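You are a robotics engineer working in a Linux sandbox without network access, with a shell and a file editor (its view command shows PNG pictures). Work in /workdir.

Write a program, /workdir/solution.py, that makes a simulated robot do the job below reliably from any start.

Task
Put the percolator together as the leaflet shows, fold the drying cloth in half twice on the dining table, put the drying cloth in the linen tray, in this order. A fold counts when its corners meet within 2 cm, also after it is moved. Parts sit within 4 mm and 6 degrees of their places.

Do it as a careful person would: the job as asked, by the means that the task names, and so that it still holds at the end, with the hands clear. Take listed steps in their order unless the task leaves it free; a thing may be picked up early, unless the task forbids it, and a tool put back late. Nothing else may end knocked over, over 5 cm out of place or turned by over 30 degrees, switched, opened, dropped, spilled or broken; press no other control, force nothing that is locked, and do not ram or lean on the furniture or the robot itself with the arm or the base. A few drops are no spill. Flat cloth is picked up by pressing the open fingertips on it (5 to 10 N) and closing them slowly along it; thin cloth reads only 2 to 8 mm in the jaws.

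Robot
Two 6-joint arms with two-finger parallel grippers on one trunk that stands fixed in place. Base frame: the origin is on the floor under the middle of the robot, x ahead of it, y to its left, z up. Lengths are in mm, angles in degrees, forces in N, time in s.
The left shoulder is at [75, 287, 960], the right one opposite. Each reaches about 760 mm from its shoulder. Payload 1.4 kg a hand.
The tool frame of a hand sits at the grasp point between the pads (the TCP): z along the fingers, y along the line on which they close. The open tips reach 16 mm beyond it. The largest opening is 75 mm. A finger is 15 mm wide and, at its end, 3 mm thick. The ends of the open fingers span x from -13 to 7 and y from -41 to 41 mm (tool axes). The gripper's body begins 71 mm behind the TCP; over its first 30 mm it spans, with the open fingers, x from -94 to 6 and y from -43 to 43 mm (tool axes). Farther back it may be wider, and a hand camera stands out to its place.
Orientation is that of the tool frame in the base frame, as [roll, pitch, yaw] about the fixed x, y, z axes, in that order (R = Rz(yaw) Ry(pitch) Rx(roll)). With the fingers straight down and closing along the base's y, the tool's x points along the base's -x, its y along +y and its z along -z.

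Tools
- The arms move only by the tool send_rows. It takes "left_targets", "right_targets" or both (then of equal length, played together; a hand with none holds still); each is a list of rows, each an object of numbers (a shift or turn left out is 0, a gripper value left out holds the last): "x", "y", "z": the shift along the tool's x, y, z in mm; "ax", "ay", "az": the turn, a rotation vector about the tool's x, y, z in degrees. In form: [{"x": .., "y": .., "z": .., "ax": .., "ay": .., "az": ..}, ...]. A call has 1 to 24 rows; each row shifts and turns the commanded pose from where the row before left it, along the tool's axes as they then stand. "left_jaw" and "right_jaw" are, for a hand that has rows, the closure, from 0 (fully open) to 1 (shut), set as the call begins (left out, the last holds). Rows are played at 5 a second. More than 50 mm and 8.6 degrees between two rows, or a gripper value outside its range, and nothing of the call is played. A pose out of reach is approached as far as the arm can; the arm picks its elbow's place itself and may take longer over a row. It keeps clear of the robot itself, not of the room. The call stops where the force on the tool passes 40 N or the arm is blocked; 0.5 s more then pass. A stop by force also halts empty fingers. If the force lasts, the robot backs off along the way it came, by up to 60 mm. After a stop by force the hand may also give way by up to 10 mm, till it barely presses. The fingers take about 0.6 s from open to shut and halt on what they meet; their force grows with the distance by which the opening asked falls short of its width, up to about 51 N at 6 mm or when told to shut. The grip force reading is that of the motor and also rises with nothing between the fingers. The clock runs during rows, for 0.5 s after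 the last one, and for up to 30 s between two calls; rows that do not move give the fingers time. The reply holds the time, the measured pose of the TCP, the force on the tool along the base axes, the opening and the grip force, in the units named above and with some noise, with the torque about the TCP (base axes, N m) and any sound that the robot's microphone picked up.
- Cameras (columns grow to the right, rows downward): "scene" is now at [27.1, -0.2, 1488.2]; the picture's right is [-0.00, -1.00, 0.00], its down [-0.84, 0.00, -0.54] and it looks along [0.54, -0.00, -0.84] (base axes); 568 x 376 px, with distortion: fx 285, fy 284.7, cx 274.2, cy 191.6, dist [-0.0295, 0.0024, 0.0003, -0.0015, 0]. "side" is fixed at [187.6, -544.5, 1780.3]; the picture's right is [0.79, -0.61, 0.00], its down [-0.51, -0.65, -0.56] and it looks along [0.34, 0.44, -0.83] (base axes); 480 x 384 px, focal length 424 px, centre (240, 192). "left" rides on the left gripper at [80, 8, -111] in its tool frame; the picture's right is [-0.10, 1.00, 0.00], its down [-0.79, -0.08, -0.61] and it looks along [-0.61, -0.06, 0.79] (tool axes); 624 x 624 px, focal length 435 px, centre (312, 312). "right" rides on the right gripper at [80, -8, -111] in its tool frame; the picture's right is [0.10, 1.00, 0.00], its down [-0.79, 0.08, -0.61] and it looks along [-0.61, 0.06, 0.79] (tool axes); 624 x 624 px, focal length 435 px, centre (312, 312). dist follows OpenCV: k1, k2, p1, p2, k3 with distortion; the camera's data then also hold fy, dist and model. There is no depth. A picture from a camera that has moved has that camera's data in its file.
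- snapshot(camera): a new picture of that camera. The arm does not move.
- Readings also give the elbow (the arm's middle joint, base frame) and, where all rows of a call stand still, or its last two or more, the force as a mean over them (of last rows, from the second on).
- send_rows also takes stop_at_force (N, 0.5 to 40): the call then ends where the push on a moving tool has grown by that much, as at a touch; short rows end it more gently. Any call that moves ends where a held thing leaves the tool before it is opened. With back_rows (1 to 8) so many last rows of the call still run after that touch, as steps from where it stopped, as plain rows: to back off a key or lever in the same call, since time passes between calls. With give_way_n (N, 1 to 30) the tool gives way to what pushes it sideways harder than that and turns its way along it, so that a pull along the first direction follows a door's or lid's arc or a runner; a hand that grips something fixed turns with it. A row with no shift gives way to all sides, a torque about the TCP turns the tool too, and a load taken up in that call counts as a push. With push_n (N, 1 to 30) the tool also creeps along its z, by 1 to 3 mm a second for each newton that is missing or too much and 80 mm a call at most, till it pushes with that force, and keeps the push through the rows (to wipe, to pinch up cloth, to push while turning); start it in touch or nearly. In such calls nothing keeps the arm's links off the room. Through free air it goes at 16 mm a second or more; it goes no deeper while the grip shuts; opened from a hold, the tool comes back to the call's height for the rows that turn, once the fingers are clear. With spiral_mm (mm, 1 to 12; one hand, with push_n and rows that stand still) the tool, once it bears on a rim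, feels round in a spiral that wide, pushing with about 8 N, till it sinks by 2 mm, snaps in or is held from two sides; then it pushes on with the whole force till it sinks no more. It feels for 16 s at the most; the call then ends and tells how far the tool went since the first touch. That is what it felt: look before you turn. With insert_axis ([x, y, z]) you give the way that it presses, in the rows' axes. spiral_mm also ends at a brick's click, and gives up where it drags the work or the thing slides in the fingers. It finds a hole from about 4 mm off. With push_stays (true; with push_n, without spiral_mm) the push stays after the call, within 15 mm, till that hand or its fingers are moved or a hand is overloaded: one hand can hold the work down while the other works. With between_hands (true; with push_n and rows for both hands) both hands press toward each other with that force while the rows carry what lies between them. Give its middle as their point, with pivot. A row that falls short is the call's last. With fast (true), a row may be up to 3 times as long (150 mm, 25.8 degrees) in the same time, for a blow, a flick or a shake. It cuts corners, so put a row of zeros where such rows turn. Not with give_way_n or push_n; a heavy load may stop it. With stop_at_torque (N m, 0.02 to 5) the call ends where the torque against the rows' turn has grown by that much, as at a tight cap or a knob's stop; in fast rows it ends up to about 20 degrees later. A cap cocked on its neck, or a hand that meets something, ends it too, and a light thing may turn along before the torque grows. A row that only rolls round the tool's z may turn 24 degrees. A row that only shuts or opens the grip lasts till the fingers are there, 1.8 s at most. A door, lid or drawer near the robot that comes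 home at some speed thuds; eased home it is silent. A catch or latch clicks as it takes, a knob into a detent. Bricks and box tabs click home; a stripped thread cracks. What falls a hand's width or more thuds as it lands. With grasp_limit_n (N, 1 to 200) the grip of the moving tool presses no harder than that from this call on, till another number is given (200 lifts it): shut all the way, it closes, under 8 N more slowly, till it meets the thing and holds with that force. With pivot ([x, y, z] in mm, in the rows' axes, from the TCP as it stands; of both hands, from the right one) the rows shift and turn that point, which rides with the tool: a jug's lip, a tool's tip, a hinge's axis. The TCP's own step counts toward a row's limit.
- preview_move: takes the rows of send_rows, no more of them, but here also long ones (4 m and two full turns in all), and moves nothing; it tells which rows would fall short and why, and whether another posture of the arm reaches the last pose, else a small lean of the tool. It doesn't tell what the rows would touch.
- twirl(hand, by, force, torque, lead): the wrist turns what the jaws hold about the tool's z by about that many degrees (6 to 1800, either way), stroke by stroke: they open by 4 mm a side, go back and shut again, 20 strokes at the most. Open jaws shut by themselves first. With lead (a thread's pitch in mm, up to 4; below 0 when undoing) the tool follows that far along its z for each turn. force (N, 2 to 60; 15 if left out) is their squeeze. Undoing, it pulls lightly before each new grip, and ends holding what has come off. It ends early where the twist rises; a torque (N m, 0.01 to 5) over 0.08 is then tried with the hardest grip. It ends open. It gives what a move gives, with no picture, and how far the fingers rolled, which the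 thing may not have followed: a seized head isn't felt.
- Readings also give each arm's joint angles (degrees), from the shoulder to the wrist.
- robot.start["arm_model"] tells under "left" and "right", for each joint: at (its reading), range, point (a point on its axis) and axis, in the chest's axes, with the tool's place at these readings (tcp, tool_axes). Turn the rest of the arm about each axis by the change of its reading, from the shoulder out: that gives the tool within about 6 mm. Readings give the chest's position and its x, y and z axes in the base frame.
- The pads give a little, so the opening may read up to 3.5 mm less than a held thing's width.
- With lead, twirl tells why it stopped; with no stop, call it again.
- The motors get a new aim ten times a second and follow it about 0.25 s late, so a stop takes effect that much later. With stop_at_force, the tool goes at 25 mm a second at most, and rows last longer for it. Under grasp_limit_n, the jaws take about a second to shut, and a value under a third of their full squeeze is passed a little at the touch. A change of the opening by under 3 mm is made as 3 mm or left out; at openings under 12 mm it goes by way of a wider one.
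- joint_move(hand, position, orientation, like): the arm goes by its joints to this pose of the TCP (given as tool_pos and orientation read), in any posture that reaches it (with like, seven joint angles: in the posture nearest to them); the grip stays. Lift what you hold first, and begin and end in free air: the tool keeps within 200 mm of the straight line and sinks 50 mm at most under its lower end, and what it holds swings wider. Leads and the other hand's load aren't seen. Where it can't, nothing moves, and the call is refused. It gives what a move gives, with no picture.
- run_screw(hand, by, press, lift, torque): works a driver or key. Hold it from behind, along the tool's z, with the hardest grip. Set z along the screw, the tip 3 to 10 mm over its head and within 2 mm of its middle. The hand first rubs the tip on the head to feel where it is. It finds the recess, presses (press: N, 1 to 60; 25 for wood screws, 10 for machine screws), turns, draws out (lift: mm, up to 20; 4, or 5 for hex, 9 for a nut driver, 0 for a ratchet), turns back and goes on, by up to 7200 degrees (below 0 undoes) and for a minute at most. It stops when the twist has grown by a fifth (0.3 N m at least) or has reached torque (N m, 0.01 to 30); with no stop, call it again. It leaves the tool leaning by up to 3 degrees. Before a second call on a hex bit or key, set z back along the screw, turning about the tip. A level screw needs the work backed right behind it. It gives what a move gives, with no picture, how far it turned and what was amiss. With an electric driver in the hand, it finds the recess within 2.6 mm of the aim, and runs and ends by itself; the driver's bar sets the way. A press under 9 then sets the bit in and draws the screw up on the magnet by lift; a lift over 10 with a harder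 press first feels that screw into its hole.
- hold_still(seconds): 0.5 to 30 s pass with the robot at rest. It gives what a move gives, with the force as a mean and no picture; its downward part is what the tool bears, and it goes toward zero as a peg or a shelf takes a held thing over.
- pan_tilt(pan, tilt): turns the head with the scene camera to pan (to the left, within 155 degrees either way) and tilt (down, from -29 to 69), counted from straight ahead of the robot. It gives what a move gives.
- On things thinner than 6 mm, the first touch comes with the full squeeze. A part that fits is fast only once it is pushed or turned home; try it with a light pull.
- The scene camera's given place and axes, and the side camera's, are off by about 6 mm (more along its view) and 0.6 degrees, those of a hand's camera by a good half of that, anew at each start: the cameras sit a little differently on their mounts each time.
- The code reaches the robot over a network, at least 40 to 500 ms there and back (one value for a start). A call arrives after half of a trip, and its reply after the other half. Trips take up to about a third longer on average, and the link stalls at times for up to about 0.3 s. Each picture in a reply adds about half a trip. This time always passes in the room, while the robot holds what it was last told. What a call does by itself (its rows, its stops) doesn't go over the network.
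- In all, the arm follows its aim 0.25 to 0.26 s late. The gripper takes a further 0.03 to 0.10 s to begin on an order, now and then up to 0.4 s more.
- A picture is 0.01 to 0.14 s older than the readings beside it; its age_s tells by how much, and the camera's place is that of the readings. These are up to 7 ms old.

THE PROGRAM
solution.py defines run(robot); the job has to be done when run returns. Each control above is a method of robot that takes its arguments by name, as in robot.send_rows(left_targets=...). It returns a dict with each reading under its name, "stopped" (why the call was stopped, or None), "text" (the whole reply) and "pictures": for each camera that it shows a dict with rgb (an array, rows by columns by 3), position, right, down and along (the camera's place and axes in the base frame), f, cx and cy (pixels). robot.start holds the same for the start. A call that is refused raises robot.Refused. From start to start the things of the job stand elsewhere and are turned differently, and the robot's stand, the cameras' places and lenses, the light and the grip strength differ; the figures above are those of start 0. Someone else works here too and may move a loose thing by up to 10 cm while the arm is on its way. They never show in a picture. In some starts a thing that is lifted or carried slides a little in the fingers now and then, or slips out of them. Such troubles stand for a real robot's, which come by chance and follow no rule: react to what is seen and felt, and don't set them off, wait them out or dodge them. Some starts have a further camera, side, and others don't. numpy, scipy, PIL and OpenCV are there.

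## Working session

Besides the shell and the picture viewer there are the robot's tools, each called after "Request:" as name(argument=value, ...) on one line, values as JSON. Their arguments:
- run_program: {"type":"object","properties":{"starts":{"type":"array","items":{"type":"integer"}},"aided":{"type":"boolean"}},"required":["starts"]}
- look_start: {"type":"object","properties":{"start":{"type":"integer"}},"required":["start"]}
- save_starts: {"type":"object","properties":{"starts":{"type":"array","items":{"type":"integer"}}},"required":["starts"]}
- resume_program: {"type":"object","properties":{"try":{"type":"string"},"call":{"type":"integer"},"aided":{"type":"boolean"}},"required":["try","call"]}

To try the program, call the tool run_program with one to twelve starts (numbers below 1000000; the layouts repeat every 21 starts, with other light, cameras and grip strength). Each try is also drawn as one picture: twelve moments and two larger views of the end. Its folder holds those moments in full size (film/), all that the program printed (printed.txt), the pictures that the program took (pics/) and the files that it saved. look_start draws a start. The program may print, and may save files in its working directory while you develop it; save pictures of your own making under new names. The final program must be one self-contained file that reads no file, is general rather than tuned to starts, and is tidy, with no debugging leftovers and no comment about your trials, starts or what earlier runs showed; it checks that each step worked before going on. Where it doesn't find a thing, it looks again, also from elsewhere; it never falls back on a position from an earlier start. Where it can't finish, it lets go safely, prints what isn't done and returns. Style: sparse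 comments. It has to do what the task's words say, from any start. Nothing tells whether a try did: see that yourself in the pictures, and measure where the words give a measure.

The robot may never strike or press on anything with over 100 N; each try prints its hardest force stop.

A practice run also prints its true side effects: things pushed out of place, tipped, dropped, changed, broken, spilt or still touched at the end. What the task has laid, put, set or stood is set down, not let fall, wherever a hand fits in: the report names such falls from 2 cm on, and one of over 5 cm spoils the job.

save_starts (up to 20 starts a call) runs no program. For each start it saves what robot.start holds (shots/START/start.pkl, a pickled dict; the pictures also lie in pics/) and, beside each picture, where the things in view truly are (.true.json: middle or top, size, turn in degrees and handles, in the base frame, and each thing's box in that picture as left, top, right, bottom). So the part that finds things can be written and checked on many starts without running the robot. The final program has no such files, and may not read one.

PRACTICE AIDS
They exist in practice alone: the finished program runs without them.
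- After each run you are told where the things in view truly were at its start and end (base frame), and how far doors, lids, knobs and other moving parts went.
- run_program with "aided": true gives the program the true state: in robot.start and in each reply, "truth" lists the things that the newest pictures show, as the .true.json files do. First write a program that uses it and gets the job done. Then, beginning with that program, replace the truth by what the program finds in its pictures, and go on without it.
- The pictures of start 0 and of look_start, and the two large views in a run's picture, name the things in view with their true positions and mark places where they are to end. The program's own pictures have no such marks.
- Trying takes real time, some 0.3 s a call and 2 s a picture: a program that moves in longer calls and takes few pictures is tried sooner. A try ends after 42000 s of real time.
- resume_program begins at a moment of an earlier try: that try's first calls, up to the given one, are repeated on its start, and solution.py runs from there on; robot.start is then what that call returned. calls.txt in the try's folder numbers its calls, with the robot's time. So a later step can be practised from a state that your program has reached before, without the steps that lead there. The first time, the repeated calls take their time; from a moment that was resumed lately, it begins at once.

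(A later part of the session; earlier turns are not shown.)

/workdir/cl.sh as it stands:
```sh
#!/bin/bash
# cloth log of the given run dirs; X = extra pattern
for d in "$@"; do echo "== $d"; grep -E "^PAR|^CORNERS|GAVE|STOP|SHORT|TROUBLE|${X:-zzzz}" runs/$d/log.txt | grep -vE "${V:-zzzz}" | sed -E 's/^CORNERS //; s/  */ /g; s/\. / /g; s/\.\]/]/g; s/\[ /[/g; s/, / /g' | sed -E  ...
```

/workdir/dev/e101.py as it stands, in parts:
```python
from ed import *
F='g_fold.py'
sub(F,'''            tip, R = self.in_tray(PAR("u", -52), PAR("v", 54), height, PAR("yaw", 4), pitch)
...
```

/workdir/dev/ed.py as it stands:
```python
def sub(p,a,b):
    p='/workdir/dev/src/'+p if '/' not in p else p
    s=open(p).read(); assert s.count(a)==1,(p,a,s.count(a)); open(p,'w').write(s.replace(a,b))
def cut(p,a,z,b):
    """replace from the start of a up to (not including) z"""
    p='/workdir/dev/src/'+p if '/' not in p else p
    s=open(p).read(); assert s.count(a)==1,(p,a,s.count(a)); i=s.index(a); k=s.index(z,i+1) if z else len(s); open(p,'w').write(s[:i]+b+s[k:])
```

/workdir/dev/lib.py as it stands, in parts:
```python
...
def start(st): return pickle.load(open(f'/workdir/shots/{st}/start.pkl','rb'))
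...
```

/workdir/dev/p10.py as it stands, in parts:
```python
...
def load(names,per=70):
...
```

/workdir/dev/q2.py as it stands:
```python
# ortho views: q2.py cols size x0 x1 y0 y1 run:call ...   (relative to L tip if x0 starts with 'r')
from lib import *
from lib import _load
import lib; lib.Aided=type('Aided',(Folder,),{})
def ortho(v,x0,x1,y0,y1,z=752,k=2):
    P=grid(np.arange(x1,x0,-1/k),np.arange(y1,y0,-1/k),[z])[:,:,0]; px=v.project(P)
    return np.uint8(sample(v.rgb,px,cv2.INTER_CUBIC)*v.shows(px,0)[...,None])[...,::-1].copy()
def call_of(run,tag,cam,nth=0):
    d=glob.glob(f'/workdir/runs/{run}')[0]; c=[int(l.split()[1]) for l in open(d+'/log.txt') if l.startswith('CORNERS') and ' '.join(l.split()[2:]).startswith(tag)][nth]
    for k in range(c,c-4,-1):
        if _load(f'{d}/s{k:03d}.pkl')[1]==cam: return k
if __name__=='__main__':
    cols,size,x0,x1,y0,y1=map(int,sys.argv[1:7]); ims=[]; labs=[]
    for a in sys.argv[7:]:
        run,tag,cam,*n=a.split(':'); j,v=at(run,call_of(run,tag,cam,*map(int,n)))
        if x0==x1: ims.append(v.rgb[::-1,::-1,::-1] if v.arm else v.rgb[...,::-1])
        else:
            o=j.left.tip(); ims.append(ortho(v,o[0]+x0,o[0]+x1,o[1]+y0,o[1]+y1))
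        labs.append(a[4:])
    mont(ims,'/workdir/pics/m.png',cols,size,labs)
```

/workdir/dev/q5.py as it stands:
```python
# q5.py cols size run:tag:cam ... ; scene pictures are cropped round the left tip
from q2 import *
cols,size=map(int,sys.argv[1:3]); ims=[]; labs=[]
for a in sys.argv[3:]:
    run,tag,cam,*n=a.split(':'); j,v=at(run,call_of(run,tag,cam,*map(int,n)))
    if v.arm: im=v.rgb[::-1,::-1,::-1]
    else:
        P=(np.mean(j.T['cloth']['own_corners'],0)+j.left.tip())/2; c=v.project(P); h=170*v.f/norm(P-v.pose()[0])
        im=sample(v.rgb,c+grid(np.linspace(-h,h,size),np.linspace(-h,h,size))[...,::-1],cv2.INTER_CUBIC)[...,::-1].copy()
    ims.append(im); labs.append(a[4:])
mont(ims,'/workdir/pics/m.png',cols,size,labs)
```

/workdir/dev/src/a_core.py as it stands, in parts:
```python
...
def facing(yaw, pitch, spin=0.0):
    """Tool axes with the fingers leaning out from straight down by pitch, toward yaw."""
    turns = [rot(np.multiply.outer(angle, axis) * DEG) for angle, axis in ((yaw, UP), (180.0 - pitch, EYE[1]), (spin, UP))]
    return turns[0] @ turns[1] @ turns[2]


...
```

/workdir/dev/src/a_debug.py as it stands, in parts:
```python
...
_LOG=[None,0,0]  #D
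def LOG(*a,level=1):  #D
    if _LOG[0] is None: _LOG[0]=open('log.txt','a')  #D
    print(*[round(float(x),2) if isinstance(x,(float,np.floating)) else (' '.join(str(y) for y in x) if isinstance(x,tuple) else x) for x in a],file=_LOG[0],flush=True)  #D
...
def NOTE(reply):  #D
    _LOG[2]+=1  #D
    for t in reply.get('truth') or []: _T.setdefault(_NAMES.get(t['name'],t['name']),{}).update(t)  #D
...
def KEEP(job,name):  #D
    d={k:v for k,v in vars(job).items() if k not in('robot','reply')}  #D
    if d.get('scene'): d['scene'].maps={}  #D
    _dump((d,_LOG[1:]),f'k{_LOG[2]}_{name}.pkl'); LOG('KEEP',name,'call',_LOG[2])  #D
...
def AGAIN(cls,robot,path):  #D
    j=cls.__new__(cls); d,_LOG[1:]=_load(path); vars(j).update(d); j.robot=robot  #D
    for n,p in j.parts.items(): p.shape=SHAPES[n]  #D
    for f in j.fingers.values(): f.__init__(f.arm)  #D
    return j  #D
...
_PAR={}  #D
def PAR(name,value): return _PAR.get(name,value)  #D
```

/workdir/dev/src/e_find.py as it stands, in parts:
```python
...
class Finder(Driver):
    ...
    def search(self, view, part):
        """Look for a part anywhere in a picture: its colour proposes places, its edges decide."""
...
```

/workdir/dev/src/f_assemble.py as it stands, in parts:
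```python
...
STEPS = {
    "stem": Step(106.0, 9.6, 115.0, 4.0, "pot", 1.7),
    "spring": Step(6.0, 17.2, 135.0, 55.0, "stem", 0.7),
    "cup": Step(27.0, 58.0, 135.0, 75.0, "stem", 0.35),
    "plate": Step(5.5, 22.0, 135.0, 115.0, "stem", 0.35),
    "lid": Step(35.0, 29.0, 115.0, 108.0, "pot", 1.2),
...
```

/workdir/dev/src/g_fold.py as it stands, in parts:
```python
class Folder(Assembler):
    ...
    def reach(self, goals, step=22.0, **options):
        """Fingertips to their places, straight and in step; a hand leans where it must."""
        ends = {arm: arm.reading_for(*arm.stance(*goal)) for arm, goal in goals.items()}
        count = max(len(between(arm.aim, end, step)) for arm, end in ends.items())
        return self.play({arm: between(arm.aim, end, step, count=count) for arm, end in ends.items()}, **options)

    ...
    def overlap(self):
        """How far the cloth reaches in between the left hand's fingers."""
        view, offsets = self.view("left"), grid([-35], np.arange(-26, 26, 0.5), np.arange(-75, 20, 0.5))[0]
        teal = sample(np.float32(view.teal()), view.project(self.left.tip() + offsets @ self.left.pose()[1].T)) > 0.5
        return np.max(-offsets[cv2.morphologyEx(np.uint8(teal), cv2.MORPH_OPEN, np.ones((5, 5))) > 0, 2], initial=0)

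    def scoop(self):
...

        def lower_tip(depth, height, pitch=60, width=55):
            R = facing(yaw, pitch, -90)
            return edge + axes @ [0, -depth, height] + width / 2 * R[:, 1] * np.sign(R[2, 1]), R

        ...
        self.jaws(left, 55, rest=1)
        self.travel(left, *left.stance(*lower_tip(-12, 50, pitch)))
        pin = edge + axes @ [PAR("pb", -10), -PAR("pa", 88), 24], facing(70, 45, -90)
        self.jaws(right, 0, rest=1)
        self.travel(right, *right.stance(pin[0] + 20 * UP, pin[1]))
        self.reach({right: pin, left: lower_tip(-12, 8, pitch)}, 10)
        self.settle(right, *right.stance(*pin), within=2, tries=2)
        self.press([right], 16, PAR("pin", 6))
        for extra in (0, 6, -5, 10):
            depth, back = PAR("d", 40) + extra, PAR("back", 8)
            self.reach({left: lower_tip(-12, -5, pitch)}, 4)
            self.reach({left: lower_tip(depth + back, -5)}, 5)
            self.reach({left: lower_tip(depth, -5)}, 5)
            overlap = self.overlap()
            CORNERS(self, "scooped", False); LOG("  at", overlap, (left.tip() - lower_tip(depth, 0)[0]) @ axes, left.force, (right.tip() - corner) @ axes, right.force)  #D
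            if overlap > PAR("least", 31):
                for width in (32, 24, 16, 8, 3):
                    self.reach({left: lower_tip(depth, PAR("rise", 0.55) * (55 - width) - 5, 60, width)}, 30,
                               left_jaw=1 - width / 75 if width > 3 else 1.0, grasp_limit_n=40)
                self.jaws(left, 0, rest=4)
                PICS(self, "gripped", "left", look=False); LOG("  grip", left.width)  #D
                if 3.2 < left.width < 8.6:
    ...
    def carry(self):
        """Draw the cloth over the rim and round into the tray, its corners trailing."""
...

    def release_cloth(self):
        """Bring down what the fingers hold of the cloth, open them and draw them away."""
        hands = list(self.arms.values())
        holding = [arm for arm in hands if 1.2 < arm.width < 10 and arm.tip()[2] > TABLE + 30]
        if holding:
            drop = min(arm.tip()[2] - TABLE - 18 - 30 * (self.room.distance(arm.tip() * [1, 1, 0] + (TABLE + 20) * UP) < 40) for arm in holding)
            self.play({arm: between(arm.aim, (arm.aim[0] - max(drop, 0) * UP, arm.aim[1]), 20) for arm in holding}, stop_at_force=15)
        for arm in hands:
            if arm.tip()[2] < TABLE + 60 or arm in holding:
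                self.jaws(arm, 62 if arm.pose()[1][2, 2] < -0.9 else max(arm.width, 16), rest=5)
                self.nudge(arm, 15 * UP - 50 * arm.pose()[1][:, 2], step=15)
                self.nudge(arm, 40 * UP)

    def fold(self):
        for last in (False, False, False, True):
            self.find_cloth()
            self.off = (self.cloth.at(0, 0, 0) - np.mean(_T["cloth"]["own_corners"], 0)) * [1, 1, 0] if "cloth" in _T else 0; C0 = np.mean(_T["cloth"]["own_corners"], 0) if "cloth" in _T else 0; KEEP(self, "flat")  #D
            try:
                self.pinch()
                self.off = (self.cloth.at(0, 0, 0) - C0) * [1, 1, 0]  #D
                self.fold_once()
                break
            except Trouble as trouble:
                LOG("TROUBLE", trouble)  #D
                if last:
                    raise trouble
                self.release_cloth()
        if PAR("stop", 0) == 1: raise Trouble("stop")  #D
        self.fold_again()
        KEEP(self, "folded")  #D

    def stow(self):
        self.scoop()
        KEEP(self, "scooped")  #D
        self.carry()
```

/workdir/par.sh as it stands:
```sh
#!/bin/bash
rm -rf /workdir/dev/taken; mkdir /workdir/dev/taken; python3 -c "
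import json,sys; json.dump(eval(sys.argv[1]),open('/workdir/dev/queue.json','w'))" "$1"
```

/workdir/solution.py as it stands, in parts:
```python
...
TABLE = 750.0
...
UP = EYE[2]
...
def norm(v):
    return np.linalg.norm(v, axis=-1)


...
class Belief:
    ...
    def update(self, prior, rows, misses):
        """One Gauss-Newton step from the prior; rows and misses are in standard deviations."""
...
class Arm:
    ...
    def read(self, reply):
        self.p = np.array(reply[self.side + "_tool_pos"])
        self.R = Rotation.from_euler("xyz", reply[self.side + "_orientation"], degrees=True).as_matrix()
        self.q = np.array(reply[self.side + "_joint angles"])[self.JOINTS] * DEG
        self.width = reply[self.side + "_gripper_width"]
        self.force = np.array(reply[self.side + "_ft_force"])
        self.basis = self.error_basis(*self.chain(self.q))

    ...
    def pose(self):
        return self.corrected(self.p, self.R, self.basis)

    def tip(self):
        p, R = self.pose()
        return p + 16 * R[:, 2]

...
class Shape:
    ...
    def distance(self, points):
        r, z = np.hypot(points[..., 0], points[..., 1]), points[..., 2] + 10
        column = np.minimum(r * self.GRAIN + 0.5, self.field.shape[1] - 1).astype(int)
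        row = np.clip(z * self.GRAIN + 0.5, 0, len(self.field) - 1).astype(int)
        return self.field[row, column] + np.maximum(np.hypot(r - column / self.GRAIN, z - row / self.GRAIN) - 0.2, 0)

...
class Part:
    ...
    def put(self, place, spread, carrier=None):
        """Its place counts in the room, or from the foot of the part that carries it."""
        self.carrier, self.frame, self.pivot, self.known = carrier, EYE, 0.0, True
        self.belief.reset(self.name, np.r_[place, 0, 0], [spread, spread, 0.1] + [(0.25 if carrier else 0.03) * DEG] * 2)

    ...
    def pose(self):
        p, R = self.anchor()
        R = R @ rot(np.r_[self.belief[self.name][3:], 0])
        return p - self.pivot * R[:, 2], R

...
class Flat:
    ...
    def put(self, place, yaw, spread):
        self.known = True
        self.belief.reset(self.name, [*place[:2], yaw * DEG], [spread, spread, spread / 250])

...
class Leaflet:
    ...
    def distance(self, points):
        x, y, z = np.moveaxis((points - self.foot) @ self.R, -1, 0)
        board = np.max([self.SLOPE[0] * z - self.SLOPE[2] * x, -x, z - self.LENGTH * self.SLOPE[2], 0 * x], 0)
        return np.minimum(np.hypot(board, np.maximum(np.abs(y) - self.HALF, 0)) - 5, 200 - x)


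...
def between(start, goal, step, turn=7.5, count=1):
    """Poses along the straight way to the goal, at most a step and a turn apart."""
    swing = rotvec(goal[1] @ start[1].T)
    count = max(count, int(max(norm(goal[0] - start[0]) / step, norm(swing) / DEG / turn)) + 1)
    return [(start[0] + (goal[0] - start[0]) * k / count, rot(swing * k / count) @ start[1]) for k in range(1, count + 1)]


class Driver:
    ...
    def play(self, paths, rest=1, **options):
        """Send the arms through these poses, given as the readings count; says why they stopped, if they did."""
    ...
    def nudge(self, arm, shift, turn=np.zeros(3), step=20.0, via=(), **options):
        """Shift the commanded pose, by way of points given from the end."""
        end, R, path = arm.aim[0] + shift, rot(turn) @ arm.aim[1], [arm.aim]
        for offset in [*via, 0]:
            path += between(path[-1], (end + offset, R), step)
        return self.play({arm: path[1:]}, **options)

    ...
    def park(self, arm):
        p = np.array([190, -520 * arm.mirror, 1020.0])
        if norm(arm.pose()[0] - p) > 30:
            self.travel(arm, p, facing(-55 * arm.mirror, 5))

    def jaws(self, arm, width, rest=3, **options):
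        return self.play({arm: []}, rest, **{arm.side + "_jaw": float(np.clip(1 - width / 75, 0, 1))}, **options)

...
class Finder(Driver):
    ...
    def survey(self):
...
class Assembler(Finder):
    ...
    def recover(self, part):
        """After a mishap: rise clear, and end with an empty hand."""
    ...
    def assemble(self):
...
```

```bash
cd /workdir/dev && cat > src/y_run.py <<'EOF'


class Job(Folder):
    """The whole job, step by step."""

    def build(self):
        self.survey()
        if PAR("fake", 0): self.parts["lid"].put([0, 0, 108], 1, self.parts["pot"]); self.parts["knob"].put([0, 0, 37.4], 1, self.parts["lid"]); return  #D
        self.assemble()
        KEEP(self, "assembled")  #D

    def withdraw(self):
        """Set down what the hands hold and take them clear."""
        if self.right.load:
            self.recover(self.right.load)
        self.release_cloth()
        for arm in self.arms.values():
            self.park(arm)


def run(robot):
    NOTE(robot.start); _LOG[2] = 0; NEXTPAR(robot)  #D
    job = Job(robot)
    steps = [(job.build, "put the percolator together"), (job.fold, "fold the cloth twice"), (job.stow, "put the cloth in the tray")]
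    try:
        while steps:
            steps[0][0]()
            steps.pop(0)
        print("Done.")
    except (Trouble, robot.Refused) as trouble:
        LOG("GAVE UP", trouble)  #D
        print(f"Stopped: {trouble}. Not done: {'; '.join(words for _, words in steps)}.")
    try:
        job.withdraw()
    except (Trouble, robot.Refused) as trouble:
        print(f"The hands could not be parked: {trouble}.")
EOF
cat >> src/a_debug.py <<'EOF'
def NEXTPAR(robot,key=None):  #D
    import json,os  #D
    if key is None:  #D
        C=[np.mean(t['own_corners'],0) for t in robot.start.get('truth') or [] if t['name']=='drying cloth']  #D
        key=int(np.argmin(norm(np.array(json.load(open('/workdir/dev/layouts.json')))-C[0][:2]))) if C else '*'  #D
    Q=json.load(open('/workdir/dev/queue.json')); q=Q.get(str(key),Q.get('*',[{}]))  #D
    for k in range(999):  #D
        try: os.close(os.open(f'/workdir/dev/taken/{key if str(key) in Q else 0}_{k}',os.O_CREAT|os.O_EXCL)); break  #D
        except FileExistsError: pass  #D
    _PAR.update(Q.get('all',{})); _PAR.update(q[k%len(q)]); LOG('PAR',key,str(_PAR))  #D
EOF
cat > e102.py <<'EOF'
from ed import *
F='g_fold.py'
cut(F,'    def release_cloth','    def fold(self)','''    def release_cloth(self):
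        """Bring down what the fingers hold of the cloth, open them and draw them away."""
        holding = [arm for arm in self.arms.values() if 1.2 < arm.width < 13 and not arm.load]
        if holding:
            drop = min(arm.tip()[2] - TABLE - 18 - 30 * (self.room.distance(arm.tip() * [1, 1, 0] + (TABLE + 20) * UP) < 40) for arm in holding)
            if drop > 12:
                self.play({arm: between(arm.aim, (arm.aim[0] - drop * UP, arm.aim[1]), 20) for arm in holding}, stop_at_force=15)
        for arm in self.arms.values():
            if arm in holding:
                self.jaws(arm, 62 if arm.pose()[1][2, 2] < -0.9 else 20, rest=5)
            if arm in holding or arm.tip()[2] < TABLE + 60:
                self.nudge(arm, 15 * UP - 50 * arm.pose()[1][:, 2], step=15)
                self.nudge(arm, 40 * UP)

''')
EOF
python3 e102.py; cat build.py; cd .. && python3 dev/build.py && ./par.sh "{'all':{'fake':1},'*':[{},{'down':((0,30,13),(12,15,12),(22,4,11),(34,0,11),(46,0,11),(58,0,11))}]}" && python3 -c "import ast;ast.parse(open('solution.py').read())"
```

```text
import glob,sys,re
fs=sorted(glob.glob('/workdir/dev/src/[a-y]_*.py')); final='final' in sys.argv
s=''.join(open(f).read() for f in fs)+''.join(open(f).read() for f in sys.argv[1:] if f!='final')
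if final: s=''.join(l for l in s.splitlines(True) if not l.rstrip().endswith('#D'))
compile(s,'solution.py','exec'); open('/workdir/solution.py','w').write(s); print(len(s.splitlines()),'lines')
1957 lines
```

```bash
cd /workdir && ls runs | tail -4 && cat dev/queue.json && tail -30 solution.py | cut -c1-160
```

```text
099_start73
099_start76
099_start79
099_start82
{"all": {"fake": 1}, "*": [{}, {"down": [[0, 30, 13], [12, 15, 12], [22, 4, 11], [34, 0, 11], [46, 0, 11], [58, 0, 11]]}]}        self.survey()
        if PAR("fake", 0): self.parts["lid"].put([0, 0, 108], 1, self.parts["pot"]); self.parts["knob"].put([0, 0, 37.4], 1, self.parts["lid"]); return  #D
        self.assemble()
        KEEP(self, "assembled")  #D

    def withdraw(self):
        """Set down what the hands hold and take them clear."""
        if self.right.load:
            self.recover(self.right.load)
        self.release_cloth()
        for arm in self.arms.values():
            self.park(arm)


def run(robot):
    NOTE(robot.start); _LOG[2] = 0; NEXTPAR(robot)  #D
    job = Job(robot)
    steps = [(job.build, "put the percolator together"), (job.fold, "fold the cloth twice"), (job.stow, "put the cloth in the tray")]
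    try:
        while steps:
            steps[0][0]()
            steps.pop(0)
        print("Done.")
    except (Trouble, robot.Refused) as trouble:
        LOG("GAVE UP", trouble)  #D
        print(f"Stopped: {trouble}. Not done: {'; '.join(words for _, words in steps)}.")
    try:
        job.withdraw()
    except (Trouble, robot.Refused) as trouble:
        print(f"The hands could not be parked: {trouble}.")
```

Request:
run_program(starts=[97,99,94,93,88,104], aided=true)

```text
start 97: the program ran to its end; ended at 278 s after 144 calls; force stops 0; side effects: none; picture: runs/100_start97/film.png
truly, at the start (base frame, mm): coffee pot middle [439.0, -365.0, 807.0], turned 0.0 degrees; pump stem middle [422.0, -497.0, 815.0], turned -149.0 degrees; copper spring middle [591.0, -331.0, 760.0], turned -139.0 degrees; coffee filter cup middle [297.0, -524.0, 770.0], turned -81.0 degrees; spreader plate middle [298.0, -348.0, 757.0], turned -81.0 degrees; coffee pot lid middle [688.0, -450.0, 773.0], turned 131.0 degrees; amber knob middle [305.0, -447.0, 765.0], turned 81.0 degrees; drying cloth middle [438.0, -80.0, 751.0], its own corners [[284.0, -280.0, 751.0], [564.0, -290.0, 751.0], [586.0, 112.0, 751.0], [304.0, 122.0, 751.0]], 100% lying open; dining table top [521.0, -70.0, 750.0], turned -90.0 degrees; linen tray top [467.0, 276.0, 757.0], turned -96.0 degrees; linen tray middle [467.0, 276.0, 765.0], turned -96.0 degrees
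truly, at the end (base frame, mm): coffee pot middle [439.0, -365.0, 807.0], turned 0.0 degrees; pump stem middle [422.0, -497.0, 815.0], turned -149.0 degrees; copper spring middle [591.0, -331.0, 760.0], turned -139.0 degrees; coffee filter cup middle [297.0, -524.0, 770.0], turned -81.0 degrees; spreader plate middle [298.0, -348.0, 757.0], turned -81.0 degrees; coffee pot lid middle [688.0, -450.0, 773.0], turned 131.0 degrees; amber knob middle [305.0, -447.0, 765.0], turned 81.0 degrees; drying cloth middle [361.0, -48.0, 755.0], its own corners [[407.0, -155.0, 751.0], [411.0, -147.0, 753.0], [414.0, -144.0, 753.0], [412.0, -151.0, 755.0]], 26% lying open; dining table top [521.0, -70.0, 750.0], turned -90.0 degrees; linen tray top [467.0, 276.0, 757.0], turned -96.0 degrees
Stopped: the fingers do not hold the cloth. Not done: put the cloth in the tray.

start 99: the program ran to its end; ended at 277 s after 155 calls; force stops 0; side effects: none; picture: runs/100_start99/film.png
truly, at the start (base frame, mm): coffee pot middle [435.0, -353.0, 807.0], turned 12.0 degrees; pump stem middle [692.0, -374.0, 815.0], turned 28.0 degrees; copper spring middle [301.0, -282.0, 760.0], turned 6.0 degrees; coffee filter cup middle [345.0, -510.0, 770.0], turned -155.0 degrees; spreader plate middle [282.0, -351.0, 757.0], turned 24.0 degrees; coffee pot lid middle [573.0, -501.0, 773.0], turned 179.0 degrees; amber knob middle [295.0, -421.0, 765.0], turned -81.0 degrees; drying cloth middle [457.0, -56.0, 751.0], its own corners [[312.0, -263.0, 751.0], [593.0, -261.0, 751.0], [596.0, 142.0, 751.0], [314.0, 140.0, 751.0]], 100% lying open; dining table top [521.0, -70.0, 750.0], turned -90.0 degrees; linen tray top [491.0, 305.0, 757.0], turned -108.0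 degrees; linen tray middle [491.0, 305.0, 765.0], turned -108.0 degrees
truly, at the end (base frame, mm): coffee pot middle [435.0, -353.0, 807.0], turned 12.0 degrees; pump stem middle [692.0, -374.0, 815.0], turned 28.0 degrees; copper spring middle [301.0, -282.0, 760.0], turned 6.0 degrees; coffee filter cup middle [345.0, -510.0, 770.0], turned -155.0 degrees; spreader plate middle [282.0, -351.0, 757.0], turned 24.0 degrees; coffee pot lid middle [573.0, -501.0, 773.0], turned 179.0 degrees; amber knob middle [295.0, -421.0, 765.0], turned -81.0 degrees; drying cloth middle [491.0, 311.0, 761.0], its own corners [[599.0, 329.0, 758.0], [596.0, 332.0, 759.0], [609.0, 338.0, 760.0], [607.0, 343.0, 762.0]], 29% lying open; dining table top [521.0, -70.0, 750.0], turned -90.0 degrees; linen tray top [491.0, 305.0, 757.0], turned -108.0 degrees; linen tray middle [491.0, 305.0, 765.0], turned -108.0 degrees
Done.

start 94: the program ran to its end; ended at 215 s after 129 calls; force stops 0; side effects: none; picture: runs/100_start94/film.png
truly, at the start (base frame, mm): coffee pot middle [439.0, -165.0, 807.0], turned 0.0 degrees; pump stem middle [533.0, -307.0, 815.0], turned -88.0 degrees; copper spring middle [610.0, -173.0, 760.0], turned -75.0 degrees; coffee filter cup middle [391.0, -300.0, 770.0], turned 173.0 degrees; spreader plate middle [302.0, -123.0, 757.0], turned -76.0 degrees; coffee pot lid middle [706.0, -254.0, 773.0], turned 8.0 degrees; amber knob middle [279.0, -277.0, 765.0], turned -35.0 degrees; drying cloth middle [429.0, 120.0, 751.0], its own corners [[288.0, -89.0, 751.0], [569.0, -82.0, 751.0], [564.0, 321.0, 751.0], [283.0, 313.0, 751.0]], 100% lying open; dining table top [521.0, 130.0, 750.0], turned -90.0 degrees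; linen tray top [520.0, 511.0, 757.0], turned -93.0 degrees
truly, at the end (base frame, mm): coffee pot middle [439.0, -165.0, 807.0], turned 0.0 degrees; pump stem middle [533.0, -307.0, 815.0], turned -88.0 degrees; copper spring middle [610.0, -173.0, 760.0], turned -75.0 degrees; coffee filter cup middle [391.0, -300.0, 770.0], turned 173.0 degrees; spreader plate middle [302.0, -123.0, 757.0], turned -76.0 degrees; coffee pot lid middle [706.0, -254.0, 773.0], turned 8.0 degrees; amber knob middle [279.0, -277.0, 765.0], turned -35.0 degrees; drying cloth middle [368.0, 130.0, 755.0], its own corners [[403.0, 21.0, 751.0], [407.0, 27.0, 752.0], [410.0, 23.0, 754.0], [409.0, 20.0, 756.0]], 27% lying open; dining table top [521.0, 130.0, 750.0], turned -90.0 degrees; linen tray top [520.0, 511.0, 757.0], turned -93.0 degrees; linen tray middle [520.0, 511.0, 765.0], turned -93.0 degrees
Stopped: the fingers do not hold the cloth. Not done: put the cloth in the tray.

start 93: the program ran to its end; ended at 219 s after 130 calls; force stops 0; side effects: none; picture: runs/100_start93/film.png
truly, at the start (base frame, mm): coffee pot middle [454.0, -232.0, 807.0], turned 1.0 degrees; pump stem middle [410.0, -376.0, 815.0], turned -79.0 degrees; copper spring middle [705.0, -376.0, 760.0], turned 97.0 degrees; coffee filter cup middle [659.0, -264.0, 770.0], turned -146.0 degrees; spreader plate middle [306.0, -292.0, 757.0], turned -115.0 degrees; coffee pot lid middle [537.0, -380.0, 773.0], turned -87.0 degrees; amber knob middle [322.0, -377.0, 765.0], turned -147.0 degrees; drying cloth middle [451.0, 44.0, 751.0], its own corners [[290.0, -150.0, 751.0], [570.0, -171.0, 751.0], [605.0, 230.0, 751.0], [325.0, 251.0, 751.0]], 100% lying open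; dining table top [521.0, 30.0, 750.0], turned -90.0 degrees; linen tray top [528.0, 390.0, 757.0], turned -79.0 degrees
truly, at the end (base frame, mm): coffee pot middle [454.0, -232.0, 807.0], turned 1.0 degrees; pump stem middle [410.0, -376.0, 815.0], turned -79.0 degrees; copper spring middle [705.0, -376.0, 760.0], turned 97.0 degrees; coffee filter cup middle [659.0, -264.0, 770.0], turned -146.0 degrees; spreader plate middle [306.0, -292.0, 757.0], turned -115.0 degrees; coffee pot lid middle [537.0, -380.0, 773.0], turned -87.0 degrees; amber knob middle [322.0, -377.0, 765.0], turned -147.0 degrees; drying cloth middle [387.0, 101.0, 755.0], its own corners [[440.0, -5.0, 751.0], [443.0, 5.0, 753.0], [438.0, 0.0, 754.0], [443.0, -2.0, 755.0]], 27% lying open; dining table top [521.0, 30.0, 750.0], turned -90.0 degrees; linen tray top [528.0, 390.0, 757.0], turned -79.0 degrees; linen tray middle [528.0, 390.0, 765.0], turned -79.0 degrees
Stopped: the fingers do not hold the cloth. Not done: put the cloth in the tray.

start 88: the program ran to its end; ended at 271 s after 130 calls; force stops 0; side effects: none; picture: runs/100_start88/film.png
truly, at the start (base frame, mm): coffee pot middle [443.0, -278.0, 807.0], turned 8.0 degrees; pump stem middle [507.0, -398.0, 815.0], turned -179.0 degrees; copper spring middle [290.0, -318.0, 760.0], turned 38.0 degrees; coffee filter cup middle [314.0, -401.0, 770.0], turned -95.0 degrees; spreader plate middle [288.0, -234.0, 757.0], turned 104.0 degrees; coffee pot lid middle [664.0, -326.0, 773.0], turned -96.0 degrees; amber knob middle [641.0, -231.0, 765.0], turned 152.0 degrees; drying cloth middle [458.0, 44.0, 751.0], its own corners [[315.0, -164.0, 751.0], [595.0, -158.0, 751.0], [595.0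, 243.0, 751.0], [314.0, 239.0, 751.0]], 100% lying open; dining table top [521.0, 30.0, 750.0], turned -90.0 degrees; linen tray top [436.0, 393.0, 757.0], turned -105.0 degrees; linen tray middle [436.0, 393.0, 765.0], turned -105.0 degrees
truly, at the end (base frame, mm): coffee pot middle [443.0, -278.0, 807.0], turned 8.0 degrees; pump stem middle [507.0, -398.0, 815.0], turned -179.0 degrees; copper spring middle [290.0, -318.0, 760.0], turned 38.0 degrees; coffee filter cup middle [314.0, -401.0, 770.0], turned -95.0 degrees; spreader plate middle [288.0, -234.0, 757.0], turned 104.0 degrees; coffee pot lid middle [664.0, -326.0, 773.0], turned -96.0 degrees; amber knob middle [641.0, -231.0, 765.0], turned 152.0 degrees; drying cloth middle [364.0, 26.0, 755.0], its own corners [[419.0, -80.0, 751.0], [422.0, -71.0, 753.0], [421.0, -68.0, 754.0], [421.0, -75.0, 756.0]], 27% lying open; dining table top [521.0, 30.0, 750.0], turned -90.0 degrees; linen tray top [436.0, 393.0, 757.0], turned -105.0 degrees; linen tray middle [436.0, 393.0, 765.0], turned -105.0 degrees
Stopped: the fingers do not hold the cloth. Not done: put the cloth in the tray.

start 104: the program ran to its end; ended at 239 s after 144 calls; force stops 0; side effects: none; picture: runs/100_start104/film.png
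truly, at the start (base frame, mm): coffee pot middle [496.0, -326.0, 807.0], turned 2.0 degrees; pump stem middle [479.0, -459.0, 815.0], turned -103.0 degrees; copper spring middle [572.0, -228.0, 760.0], turned 54.0 degrees; coffee filter cup middle [353.0, -439.0, 770.0], turned 122.0 degrees; spreader plate middle [340.0, -262.0, 757.0], turned -155.0 degrees; coffee pot lid middle [723.0, -344.0, 773.0], turned 106.0 degrees; amber knob middle [336.0, -357.0, 765.0], turned 110.0 degrees; drying cloth middle [475.0, -9.0, 751.0], its own corners [[326.0, -214.0, 751.0], [608.0, -216.0, 751.0], [617.0, 187.0, 751.0], [335.0, 189.0, 751.0]], 100% lying open; dining table top [571.0, -20.0, 750.0], turned -90.0 degrees; linen tray top [539.0, 365.0, 757.0], turned -66.0 degrees
truly, at the end (base frame, mm): coffee pot middle [496.0, -326.0, 807.0], turned 2.0 degrees; pump stem middle [479.0, -459.0, 815.0], turned -103.0 degrees; copper spring middle [572.0, -228.0, 760.0], turned 54.0 degrees; coffee filter cup middle [353.0, -439.0, 770.0], turned 122.0 degrees; spreader plate middle [340.0, -262.0, 757.0], turned -155.0 degrees; coffee pot lid middle [723.0, -344.0, 773.0], turned 106.0 degrees; amber knob middle [336.0, -357.0, 765.0], turned 110.0 degrees; drying cloth middle [527.0, 369.0, 762.0], its own corners [[597.0, 458.0, 758.0], [591.0, 458.0, 760.0], [592.0, 459.0, 761.0], [597.0, 462.0, 763.0]], 27% lying open; dining table top [571.0, -20.0, 750.0], turned -90.0 degrees; linen tray top [539.0, 365.0, 757.0], turned -66.0 degrees
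Done.
```

```bash
cd /workdir && X="^  at|^  grip|^pinch left|scoop pitch|^length|in tray|^ridge|^pack" V="pinched|strip|turned|held|left off|gripped|scooped" W=130 ./cl.sh 100_start97 100_start99 100_start94 100_start93 100_start88 100_start104 | sed -E 's/ 43 .*//'
```

```text
== 100_start97
PAR 13 {'fake': 1 'down': [[0 30 13] [12 15 12] [22 4 11] [34 0 11] [46 0 11] [58 0 11]]}
pinch left 156.0 0.0 -10.0 25.57 5.0
ridge 227.83 -9.48
SHORT left hand out of reach approached as far as the arm can: row 5 (row 5: joint 4 at its end (1 is at the shoulder); short by 4
SHORT left hand out of reach approached as far as the arm can: row 2 (row 2: joint 4 at its end (1 is at the shoulder); short by 5
pack shift [2.02 -5.64 0 ]
105 folded spread 14 O [434 -135 3] rel [[-3 -8 -2] [3 4 1] [4 -3 2]]
length -4.98 185.05 [-146.22 -4.09] 86.13
scoop pitch 60
 at 14.5 [3.64 -1.97 1.41] [0.3 0.1 2.2] [-44.88 95.99 6.78] [-1.5 -1.3 7.8]
 at 19.5 [5.73 -1.67 1.51] [-0.2 0.1 0.8] [-44.92 96 6.69] [-0.7 -0.8 6.7]
 at 16.5 [5.22 -2.21 1.4 ] [-1.1 -0.5 1.5] [-44.9 95.98 6.69] [-0.1 0 7.1]
 at 24.5 [5.05 -1.87 1.79] [0.6 -0.8 1.8] [-44.9 95.98 6.69] [-1.4 -1.5 7.8]
GAVE UP the fingers do not hold the cloth
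SHORT right hand out of reach approached as far as the arm can: row 3 (row 3: joint 6 at its end (1 is at the shoulder); short by 
== 100_start99
PAR 15 {'fake': 1}
pinch left 156.0 0.0 0.0 37.98 0.0
ridge 230.74 -0.82
pack shift [0.75 -3.97 0 ]
108 folded spread 18 O [432 -127 2] rel [[-4 -8 -1] [11 -7 2] [13 -9 4]]
length -5.59 185.36 [-128.75 -4.03] 87.28
scoop pitch 60
 at 34.5 [1.86 0.24 2.25] [-0.3 -1.1 0.8] [-49.94 96.06 3.32] [-0.5 -0.6 6.1]
 grip 4.2
130 lifted spread 18 O [440 -102 2] rel [[-4 -8 -1] [11 -8 2] [13 -8 4]]
132 to 25 -50 spread 15 O [465 112 2] rel [[-3 -8 -1] [11 -7 0] [12 -6 2]]
134 to 20 0 spread 16 O [498 126 2] rel [[-5 -7 -1] [10 -8 0] [11 -8 2]]
136 to -5 38 spread 20 O [523 159 25] rel [[0 1 -12] [11 -8 0] [12 -7 2]]
138 to -40 54 spread 15 O [563 225 9] rel [[1 -5 -1] [14 -4 1] [15 -2 2]]
141 down 0 spread 15 O [586 325 9] rel [[3 -3 -1] [14 6 1] [13 8 2]]
143 down 12 spread 17 O [581 332 9] rel [[3 -3 -1] [14 7 1] [12 11 3]]
145 down 22 spread 17 O [581 333 9] rel [[3 -3 -1] [13 7 1] [11 11 3]]
147 down 34 spread 17 O [579 335 9] rel [[3 -3 -1] [13 7 1] [11 12 3]]
149 down 46 spread 16 O [579 335 9] rel [[4 -3 -1] [14 6 1] [11 11 3]]
151 down 58 spread 17 O [582 331 9] rel [[3 -3 -1] [13 6 1] [11 11 3]]
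154 RESULT spread 17 O [582 331 9] rel [[3 -3 -1] [13 6 1] [11 11 3]]
in tray [96.83 62.35 9.75] 781.0
== 100_start94
PAR 10 {'fake': 1}
pinch left 156.0 0.0 0.0 50.0 0.0
ridge 223.52 -0.18
pack shift [0.6 -3.5 0 ]
90 folded spread 9 O [434 58 3] rel [[-3 -7 -2] [4 -3 1] [4 -6 3]]
length -3.89 186.27 [-126.22 -4.38] 85.62
scoop pitch 60
 at 16.5 [4.94 1.09 0.6 ] [0.2 -0.2 1.4] [-46.11 96.7 3.8 ] [-1.2 -1.2 8.2]
 at 19.5 [5.58 1.2 0.51] [-1.1 -1 1.7] [-46.03 96.71 3.8 ] [-1.9 -1.7 6.9]
 at 14.5 [5.18 1.88 0.56] [-0.6 0.7 1.5] [-46.03 96.71 3.8 ] [-1.2 -1.5 6.7]
 at 21.5 [4.01 2.75 0.68] [-0.2 0.4 2.7] [-45.95 96.8 3.69] [-0.4 -1.8 6.6]
GAVE UP the fingers do not hold the cloth
== 100_start93
PAR 9 {'fake': 1 'down': [[0 30 13] [12 15 12] [22 4 11] [34 0 11] [46 0 11] [58 0 11]]}
pinch left 156.0 0.0 0.0 29.36 0.0
ridge 233.27 -0.57
pack shift [-0.73 -6.19 0 ]
83 folded spread 11 O [434 7 3] rel [[-3 -10 -2] [-5 -5 1] [0 -7 3]]
length -4.83 182.64 [-129.68 -4.33] 84.81
scoop pitch 45
 at 21.0 [7.52 4.27 1.86] [0.8 0.8 3.5] [-48.39 93.84 3.8 ] [0.2 0.9 4.8]
 at 26.5 [7.13 4.89 1.45] [0.9 0.6 3.7] [-48.31 93.97 3.79] [0.1 -0.4 5 ]
 at 16.5 [5.9 5.31 1.61] [0.9 1.3 2.6] [-48.31 93.97 3.79] [0.2 0.2 4.7]
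 at 31.5 [6.57 4.16 1.78] [-0.4 1.3 3.7] [-48.29 93.95 3.69] [0 -0.7 5.9]
 grip 13.3
GAVE UP the fingers do not hold the cloth
== 100_start88
PAR 4 {'fake': 1}
pinch left 156.0 0.0 0.0 33.93 0.0
ridge 231.74 0.33
pack shift [-0.91 -4.04 0 ]
92 folded spread 13 O [442 -45 3] rel [[-3 -10 -2] [-2 3 1] [0 -4 3]]
length -6.01 184.31 [-129.49 -3.95] 88.4
scoop pitch 60
 at 24.0 [0.33 -1.82 -0.21] [0.6 -1.1 1.3] [-48.31 94.74 2.83] [-1 -1.3 6.6]
 at 22.5 [2.73 -1.06 -0.27] [0.5 -0.5 1.9] [-48.3 94.77 2.75] [0.5 -1.7 7.6]
 at 21.5 [-0.09 -2.39 -0.36] [0 -0.7 1.7] [-48.3 94.77 2.75] [-1.4 -0.8 6.9]
 at 30.0 [-1.02 -2.78 -0.19] [0 -0.4 1.4] [-48.3 94.76 2.75] [-2.1 0 7.6]
GAVE UP the fingers do not hold the cloth
== 100_start104
PAR 20 {'fake': 1 'down': [[0 30 13] [12 15 12] [22 4 11] [34 0 11] [46 0 11] [58 0 11]]}
pinch left 156.0 0.0 0.0 35.45 0.0
ridge 234.39 -0.63
pack shift [-2.76 -1.73 0 ]
90 folded spread 10 O [476 -103 3] rel [[-3 -9 -2] [-2 -1 1] [-2 -8 2]]
length -2.9 191.61 [-126.89 -4.08] 84.05
scoop pitch 60
 at 31.0 [5.72 -1.76 2.01] [-0.2 -0.8 1.9] [-47.32 102.57 3.98] [-1.9 -0.3 6.6]
 at 37.5 [5.46 -1.44 2.21] [-0.3 -1.5 1.3] [-47.32 102.57 3.98] [-1.6 -1.4 7.2]
 grip 4.1
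119 lifted spread 9 O [483 -85 2] rel [[-3 -8 -1] [-1 0 2] [-1 -6 3]]
121 to 25 -50 spread 8 O [651 184 3] rel [[1 -8 -2] [0 -1 2] [1 -5 2]]
123 to 20 0 spread 9 O [680 249 2] rel [[3 -8 -1] [1 -1 2] [3 -7 2]]
125 to -5 38 spread 17 O [682 297 31] rel [[0 1 -14] [1 0 2] [6 -5 1]]
127 to -40 54 spread 9 O [658 377 10] rel [[4 -3 -2] [1 0 1] [8 -3 3]]
130 down 0 spread 9 O [602 452 10] rel [[5 1 -2] [1 2 1] [8 4 3]]
132 down 12 spread 8 O [595 454 10] rel [[6 0 -2] [1 1 1] [6 4 3]]
134 down 22 spread 8 O [595 454 10] rel [[6 0 -2] [1 1 1] [6 4 3]]
136 down 34 spread 8 O [595 454 9] rel [[6 0 -1] [1 1 2] [6 4 4]]
138 down 46 spread 8 O [594 454 10] rel [[6 0 -2] [1 1 1] [6 4 3]]
140 down 58 spread 8 O [594 454 10] rel [[6 0 -2] [1 1 1] [6 4 3]]
143 RESULT spread 8 O [594 454 10] rel [[6 0 -2] [1 1 1] [6 4 3]]
in tray [85.83 61.17 10.5 ] 779.0
```

```bash
cd /workdir/dev && python3 q5.py 4 400 100_start97:scooped:left 100_start94:scooped:left 100_start93:scooped:left 100_start88:scooped:left 100_start99:scooped:left 100_start104:scooped:left 100_start99:RESULT:left 100_start104:RESULT:left
```

```text
(no output)
```

View /workdir/pics/m.png

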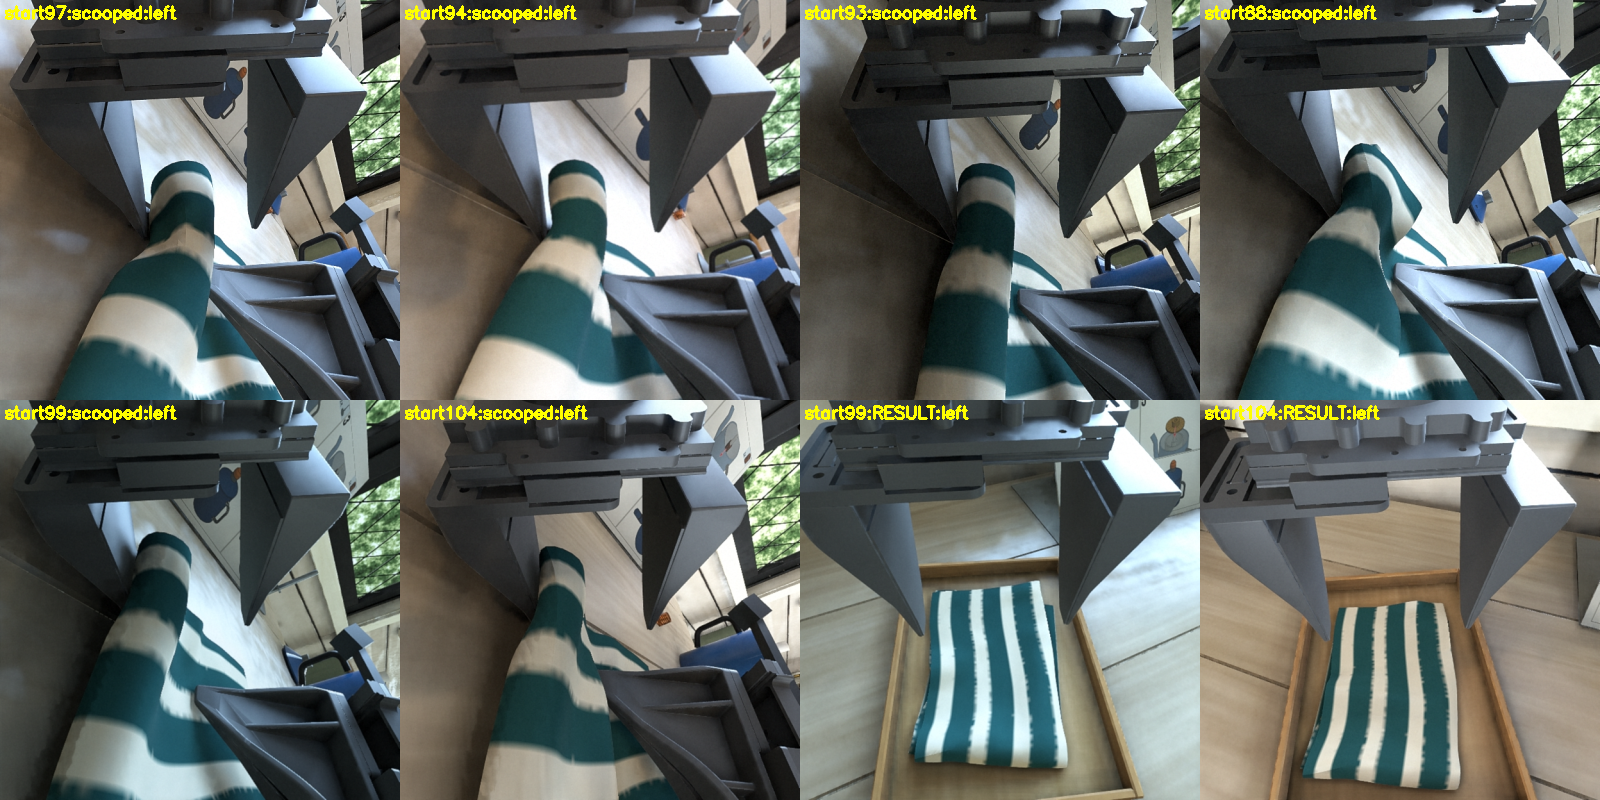

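```bash
cd /workdir/dev && cat > e103.py <<'EOF'
from ed import *
F='g_fold.py'
cut(F,'        for extra in (0, 6, -5, 10):','            overlap = self.overlap()','''        for path in PAR("paths", [[(48, -5), (40, -5)]]):
            self.reach({left: lower_tip(-12, -5, pitch)}, 4)
            for depth, height, *more in path:
                self.reach({left: lower_tip(depth, height, *(more or [np.interp(depth, [-12, 40], [pitch, 60])]))}, PAR("speed", 6))
                if PAR("trace", 0): LOG("   ov", depth, height, self.overlap())  #D
''')
sub(F,'''        def lower_tip(depth, height, pitch=60, width=55):
            R = facing(yaw, pitch, -90)
            return edge + axes @ [0, -depth, height]''','''        def lower_tip(depth, height, pitch=60, width=55, side=0):
            R = facing(yaw, pitch, -90)
            return edge + axes @ [side, -depth, height]''')
EOF
python3 e103.py; cat > x36.py <<'EOF'


def checkpoint(robot,cls):
    import glob,re
    for f in sorted(glob.glob('/workdir/runs/*/k*.pkl'))[::-1]:
        if int(f.split('/')[3][:3])<95: break
        try: j=AGAIN(cls,robot,f)
        except Exception: continue
        if max(norm(a.p-robot.start[a.side+'_tool_pos']) for a in j.arms.values())<0.6:
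            LOG('FROM',f); NEXTPAR(robot,re.search(r'start(\d+)',f)[1]); return j,f.split('_')[-1][:-4]
    raise Exception('no checkpoint')
def run(robot):
    j,name=checkpoint(robot,Job)
    try:
        if name in STEPS: j.assemble()
        if name in STEPS or name in('assembled','flat'): j.fold()
        if name=='scooped': j.carry()
        else: j.stow()
    except Trouble as e: print('GAVE UP',e); LOG('GAVE UP',e)
EOF
cd ..; grep -h KEEP runs/100_*/log.txt | grep folded; ls -d runs/100_*; python3 dev/build.py dev/x36.py
./par.sh "{'*':[dict(least=99,trace=1,paths=[[(10,-5),(22,12),(46,-4)],[(14,-5),(14,14),(40,-4)],[(22,-5),(20,20),(48,-4)],[(12,-5),(20,8),(32,-4),(34,10),(48,-4)],[(16,-5),(30,25),(50,0)],[(8,-5),(16,-5,60,55,14),(24,-5,60,55,-14),(32,-5,60,55,14),(42,-5,60,55,0)],[(20,-12),(44,-12)],[(20,-5,66),(44,-5,66)]])]}"
```

```text
KEEP folded call 89
KEEP folded call 91
KEEP folded call 82
KEEP folded call 89
KEEP folded call 104
KEEP folded call 107
runs/100_start104
runs/100_start88
runs/100_start93
runs/100_start94
runs/100_start97
runs/100_start99
1976 lines
```

Request:
resume_program(try="100_start94", call=89, aided=true)

```text
start 94: the program ran to its end; ended at 249 s after 93 calls; force stops 0; side effects: none; picture: runs/101_start94/film.png
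truly, at the start (base frame, mm): coffee pot middle [439.0, -165.0, 807.0], turned 0.0 degrees; pump stem middle [533.0, -307.0, 815.0], turned -88.0 degrees; copper spring middle [610.0, -173.0, 760.0], turned -75.0 degrees; coffee filter cup middle [391.0, -300.0, 770.0], turned 173.0 degrees; spreader plate middle [302.0, -123.0, 757.0], turned -76.0 degrees; coffee pot lid middle [706.0, -254.0, 773.0], turned 8.0 degrees; amber knob middle [279.0, -277.0, 765.0], turned -35.0 degrees; drying cloth middle [429.0, 120.0, 751.0], its own corners [[288.0, -89.0, 751.0], [569.0, -82.0, 751.0], [564.0, 321.0, 751.0], [283.0, 313.0, 751.0]], 100% lying open; dining table top [521.0, 130.0, 750.0], turned -90.0 degrees; linen tray top [520.0, 511.0, 757.0], turned -93.0 degrees
truly, at the end (base frame, mm): coffee pot middle [439.0, -165.0, 807.0], turned 0.0 degrees; pump stem middle [533.0, -307.0, 815.0], turned -88.0 degrees; copper spring middle [610.0, -173.0, 760.0], turned -75.0 degrees; coffee filter cup middle [391.0, -300.0, 770.0], turned 173.0 degrees; spreader plate middle [302.0, -123.0, 757.0], turned -76.0 degrees; coffee pot lid middle [706.0, -254.0, 773.0], turned 8.0 degrees; amber knob middle [279.0, -277.0, 765.0], turned -35.0 degrees; drying cloth middle [369.0, 130.0, 757.0], its own corners [[406.0, 23.0, 751.0], [410.0, 30.0, 752.0], [413.0, 25.0, 754.0], [409.0, 20.0, 755.0]], 26% lying open; dining table top [521.0, 130.0, 750.0], turned -90.0 degrees; linen tray top [520.0, 511.0, 757.0], turned -93.0 degrees; leaflet middle [693.0, 163.0, 883.0], turned -86.0 degrees; linen tray middle [520.0, 511.0, 765.0], turned -93.0 degrees
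GAVE UP the fingers do not hold the cloth
```

```bash
cd /workdir && grep -E "^   ov|^  at|STOP|SHORT" runs/101_start94/log.txt | cut -c1-70 | tr '\n' ';' | sed 's/  at/\n at/g; s/  */ /g'; echo; cd dev; python3 q5.py 4 400 $(for i in 0 1 2 3 4 5 6 7; do echo 101_start94:scooped:left:$i; done)
```

```text
 ov 10 -5 0.0; ov 22 12 5.0; ov 46 -4 0.0;
 at 0.0 [2.26 4.09 3.19] [1.1 3. 4.1] [-45.61 97.1 3.67] [-1.3 -; ov 14 -5 0.0; ov 14 14 -0.0; ov 40 -4 14.0;
 at 14.0 [0.1 1.72 2.06] [0.3 2. 2.8] [-45.62 97.21 3.57] [-1.8 ; ov 22 -5 0.0; ov 20 20 0.0; ov 48 -4 0.0;
 at 0.0 [2.21 3.66 4.46] [0.4 2.7 3.7] [-45.53 97.31 3.56] [-1.8 -; ov 12 -5 0.0; ov 20 8 0.0; ov 32 -4 0.0; ov 34 10 2.5; ov 48 -4 6.5;
 at 6.5 [3.37 6.08 0.7 ] [0.6 2.1 2.7] [-45.43 97.32 3.56] [-0.8 -; ov 16 -5 0.0; ov 30 25 0.0; ov 50 0 0.0;
 at 0.0 [4.1 5.05 6.29] [-0.2 0.9 2.2] [-45.44 97.44 3.58] [-1.; ov 8 -5 0.0; ov 16 -5 0.0; ov 24 -5 0.5; ov 32 -5 0.0; ov 42 -5 0.0;
 at 0.0 [9.14 8.63 0.71] [-0.6 3. 2.9] [-45.32 97.44 3.58] [-1.; ov 20 -12 0.0; ov 44 -12 0.0;
 at 0.0 [10.84 13.85 0.14] [3.1 9.7 5.5] [-45.33 97.54 3.47] [-1.; ov 20 -5 0.0; ov 44 -5 0.0;
 at 0.0 [ 5.81 12.82 2.27] [1.3 4.7 2.6] [-45.32 97.55 3.77] [-1.;
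```

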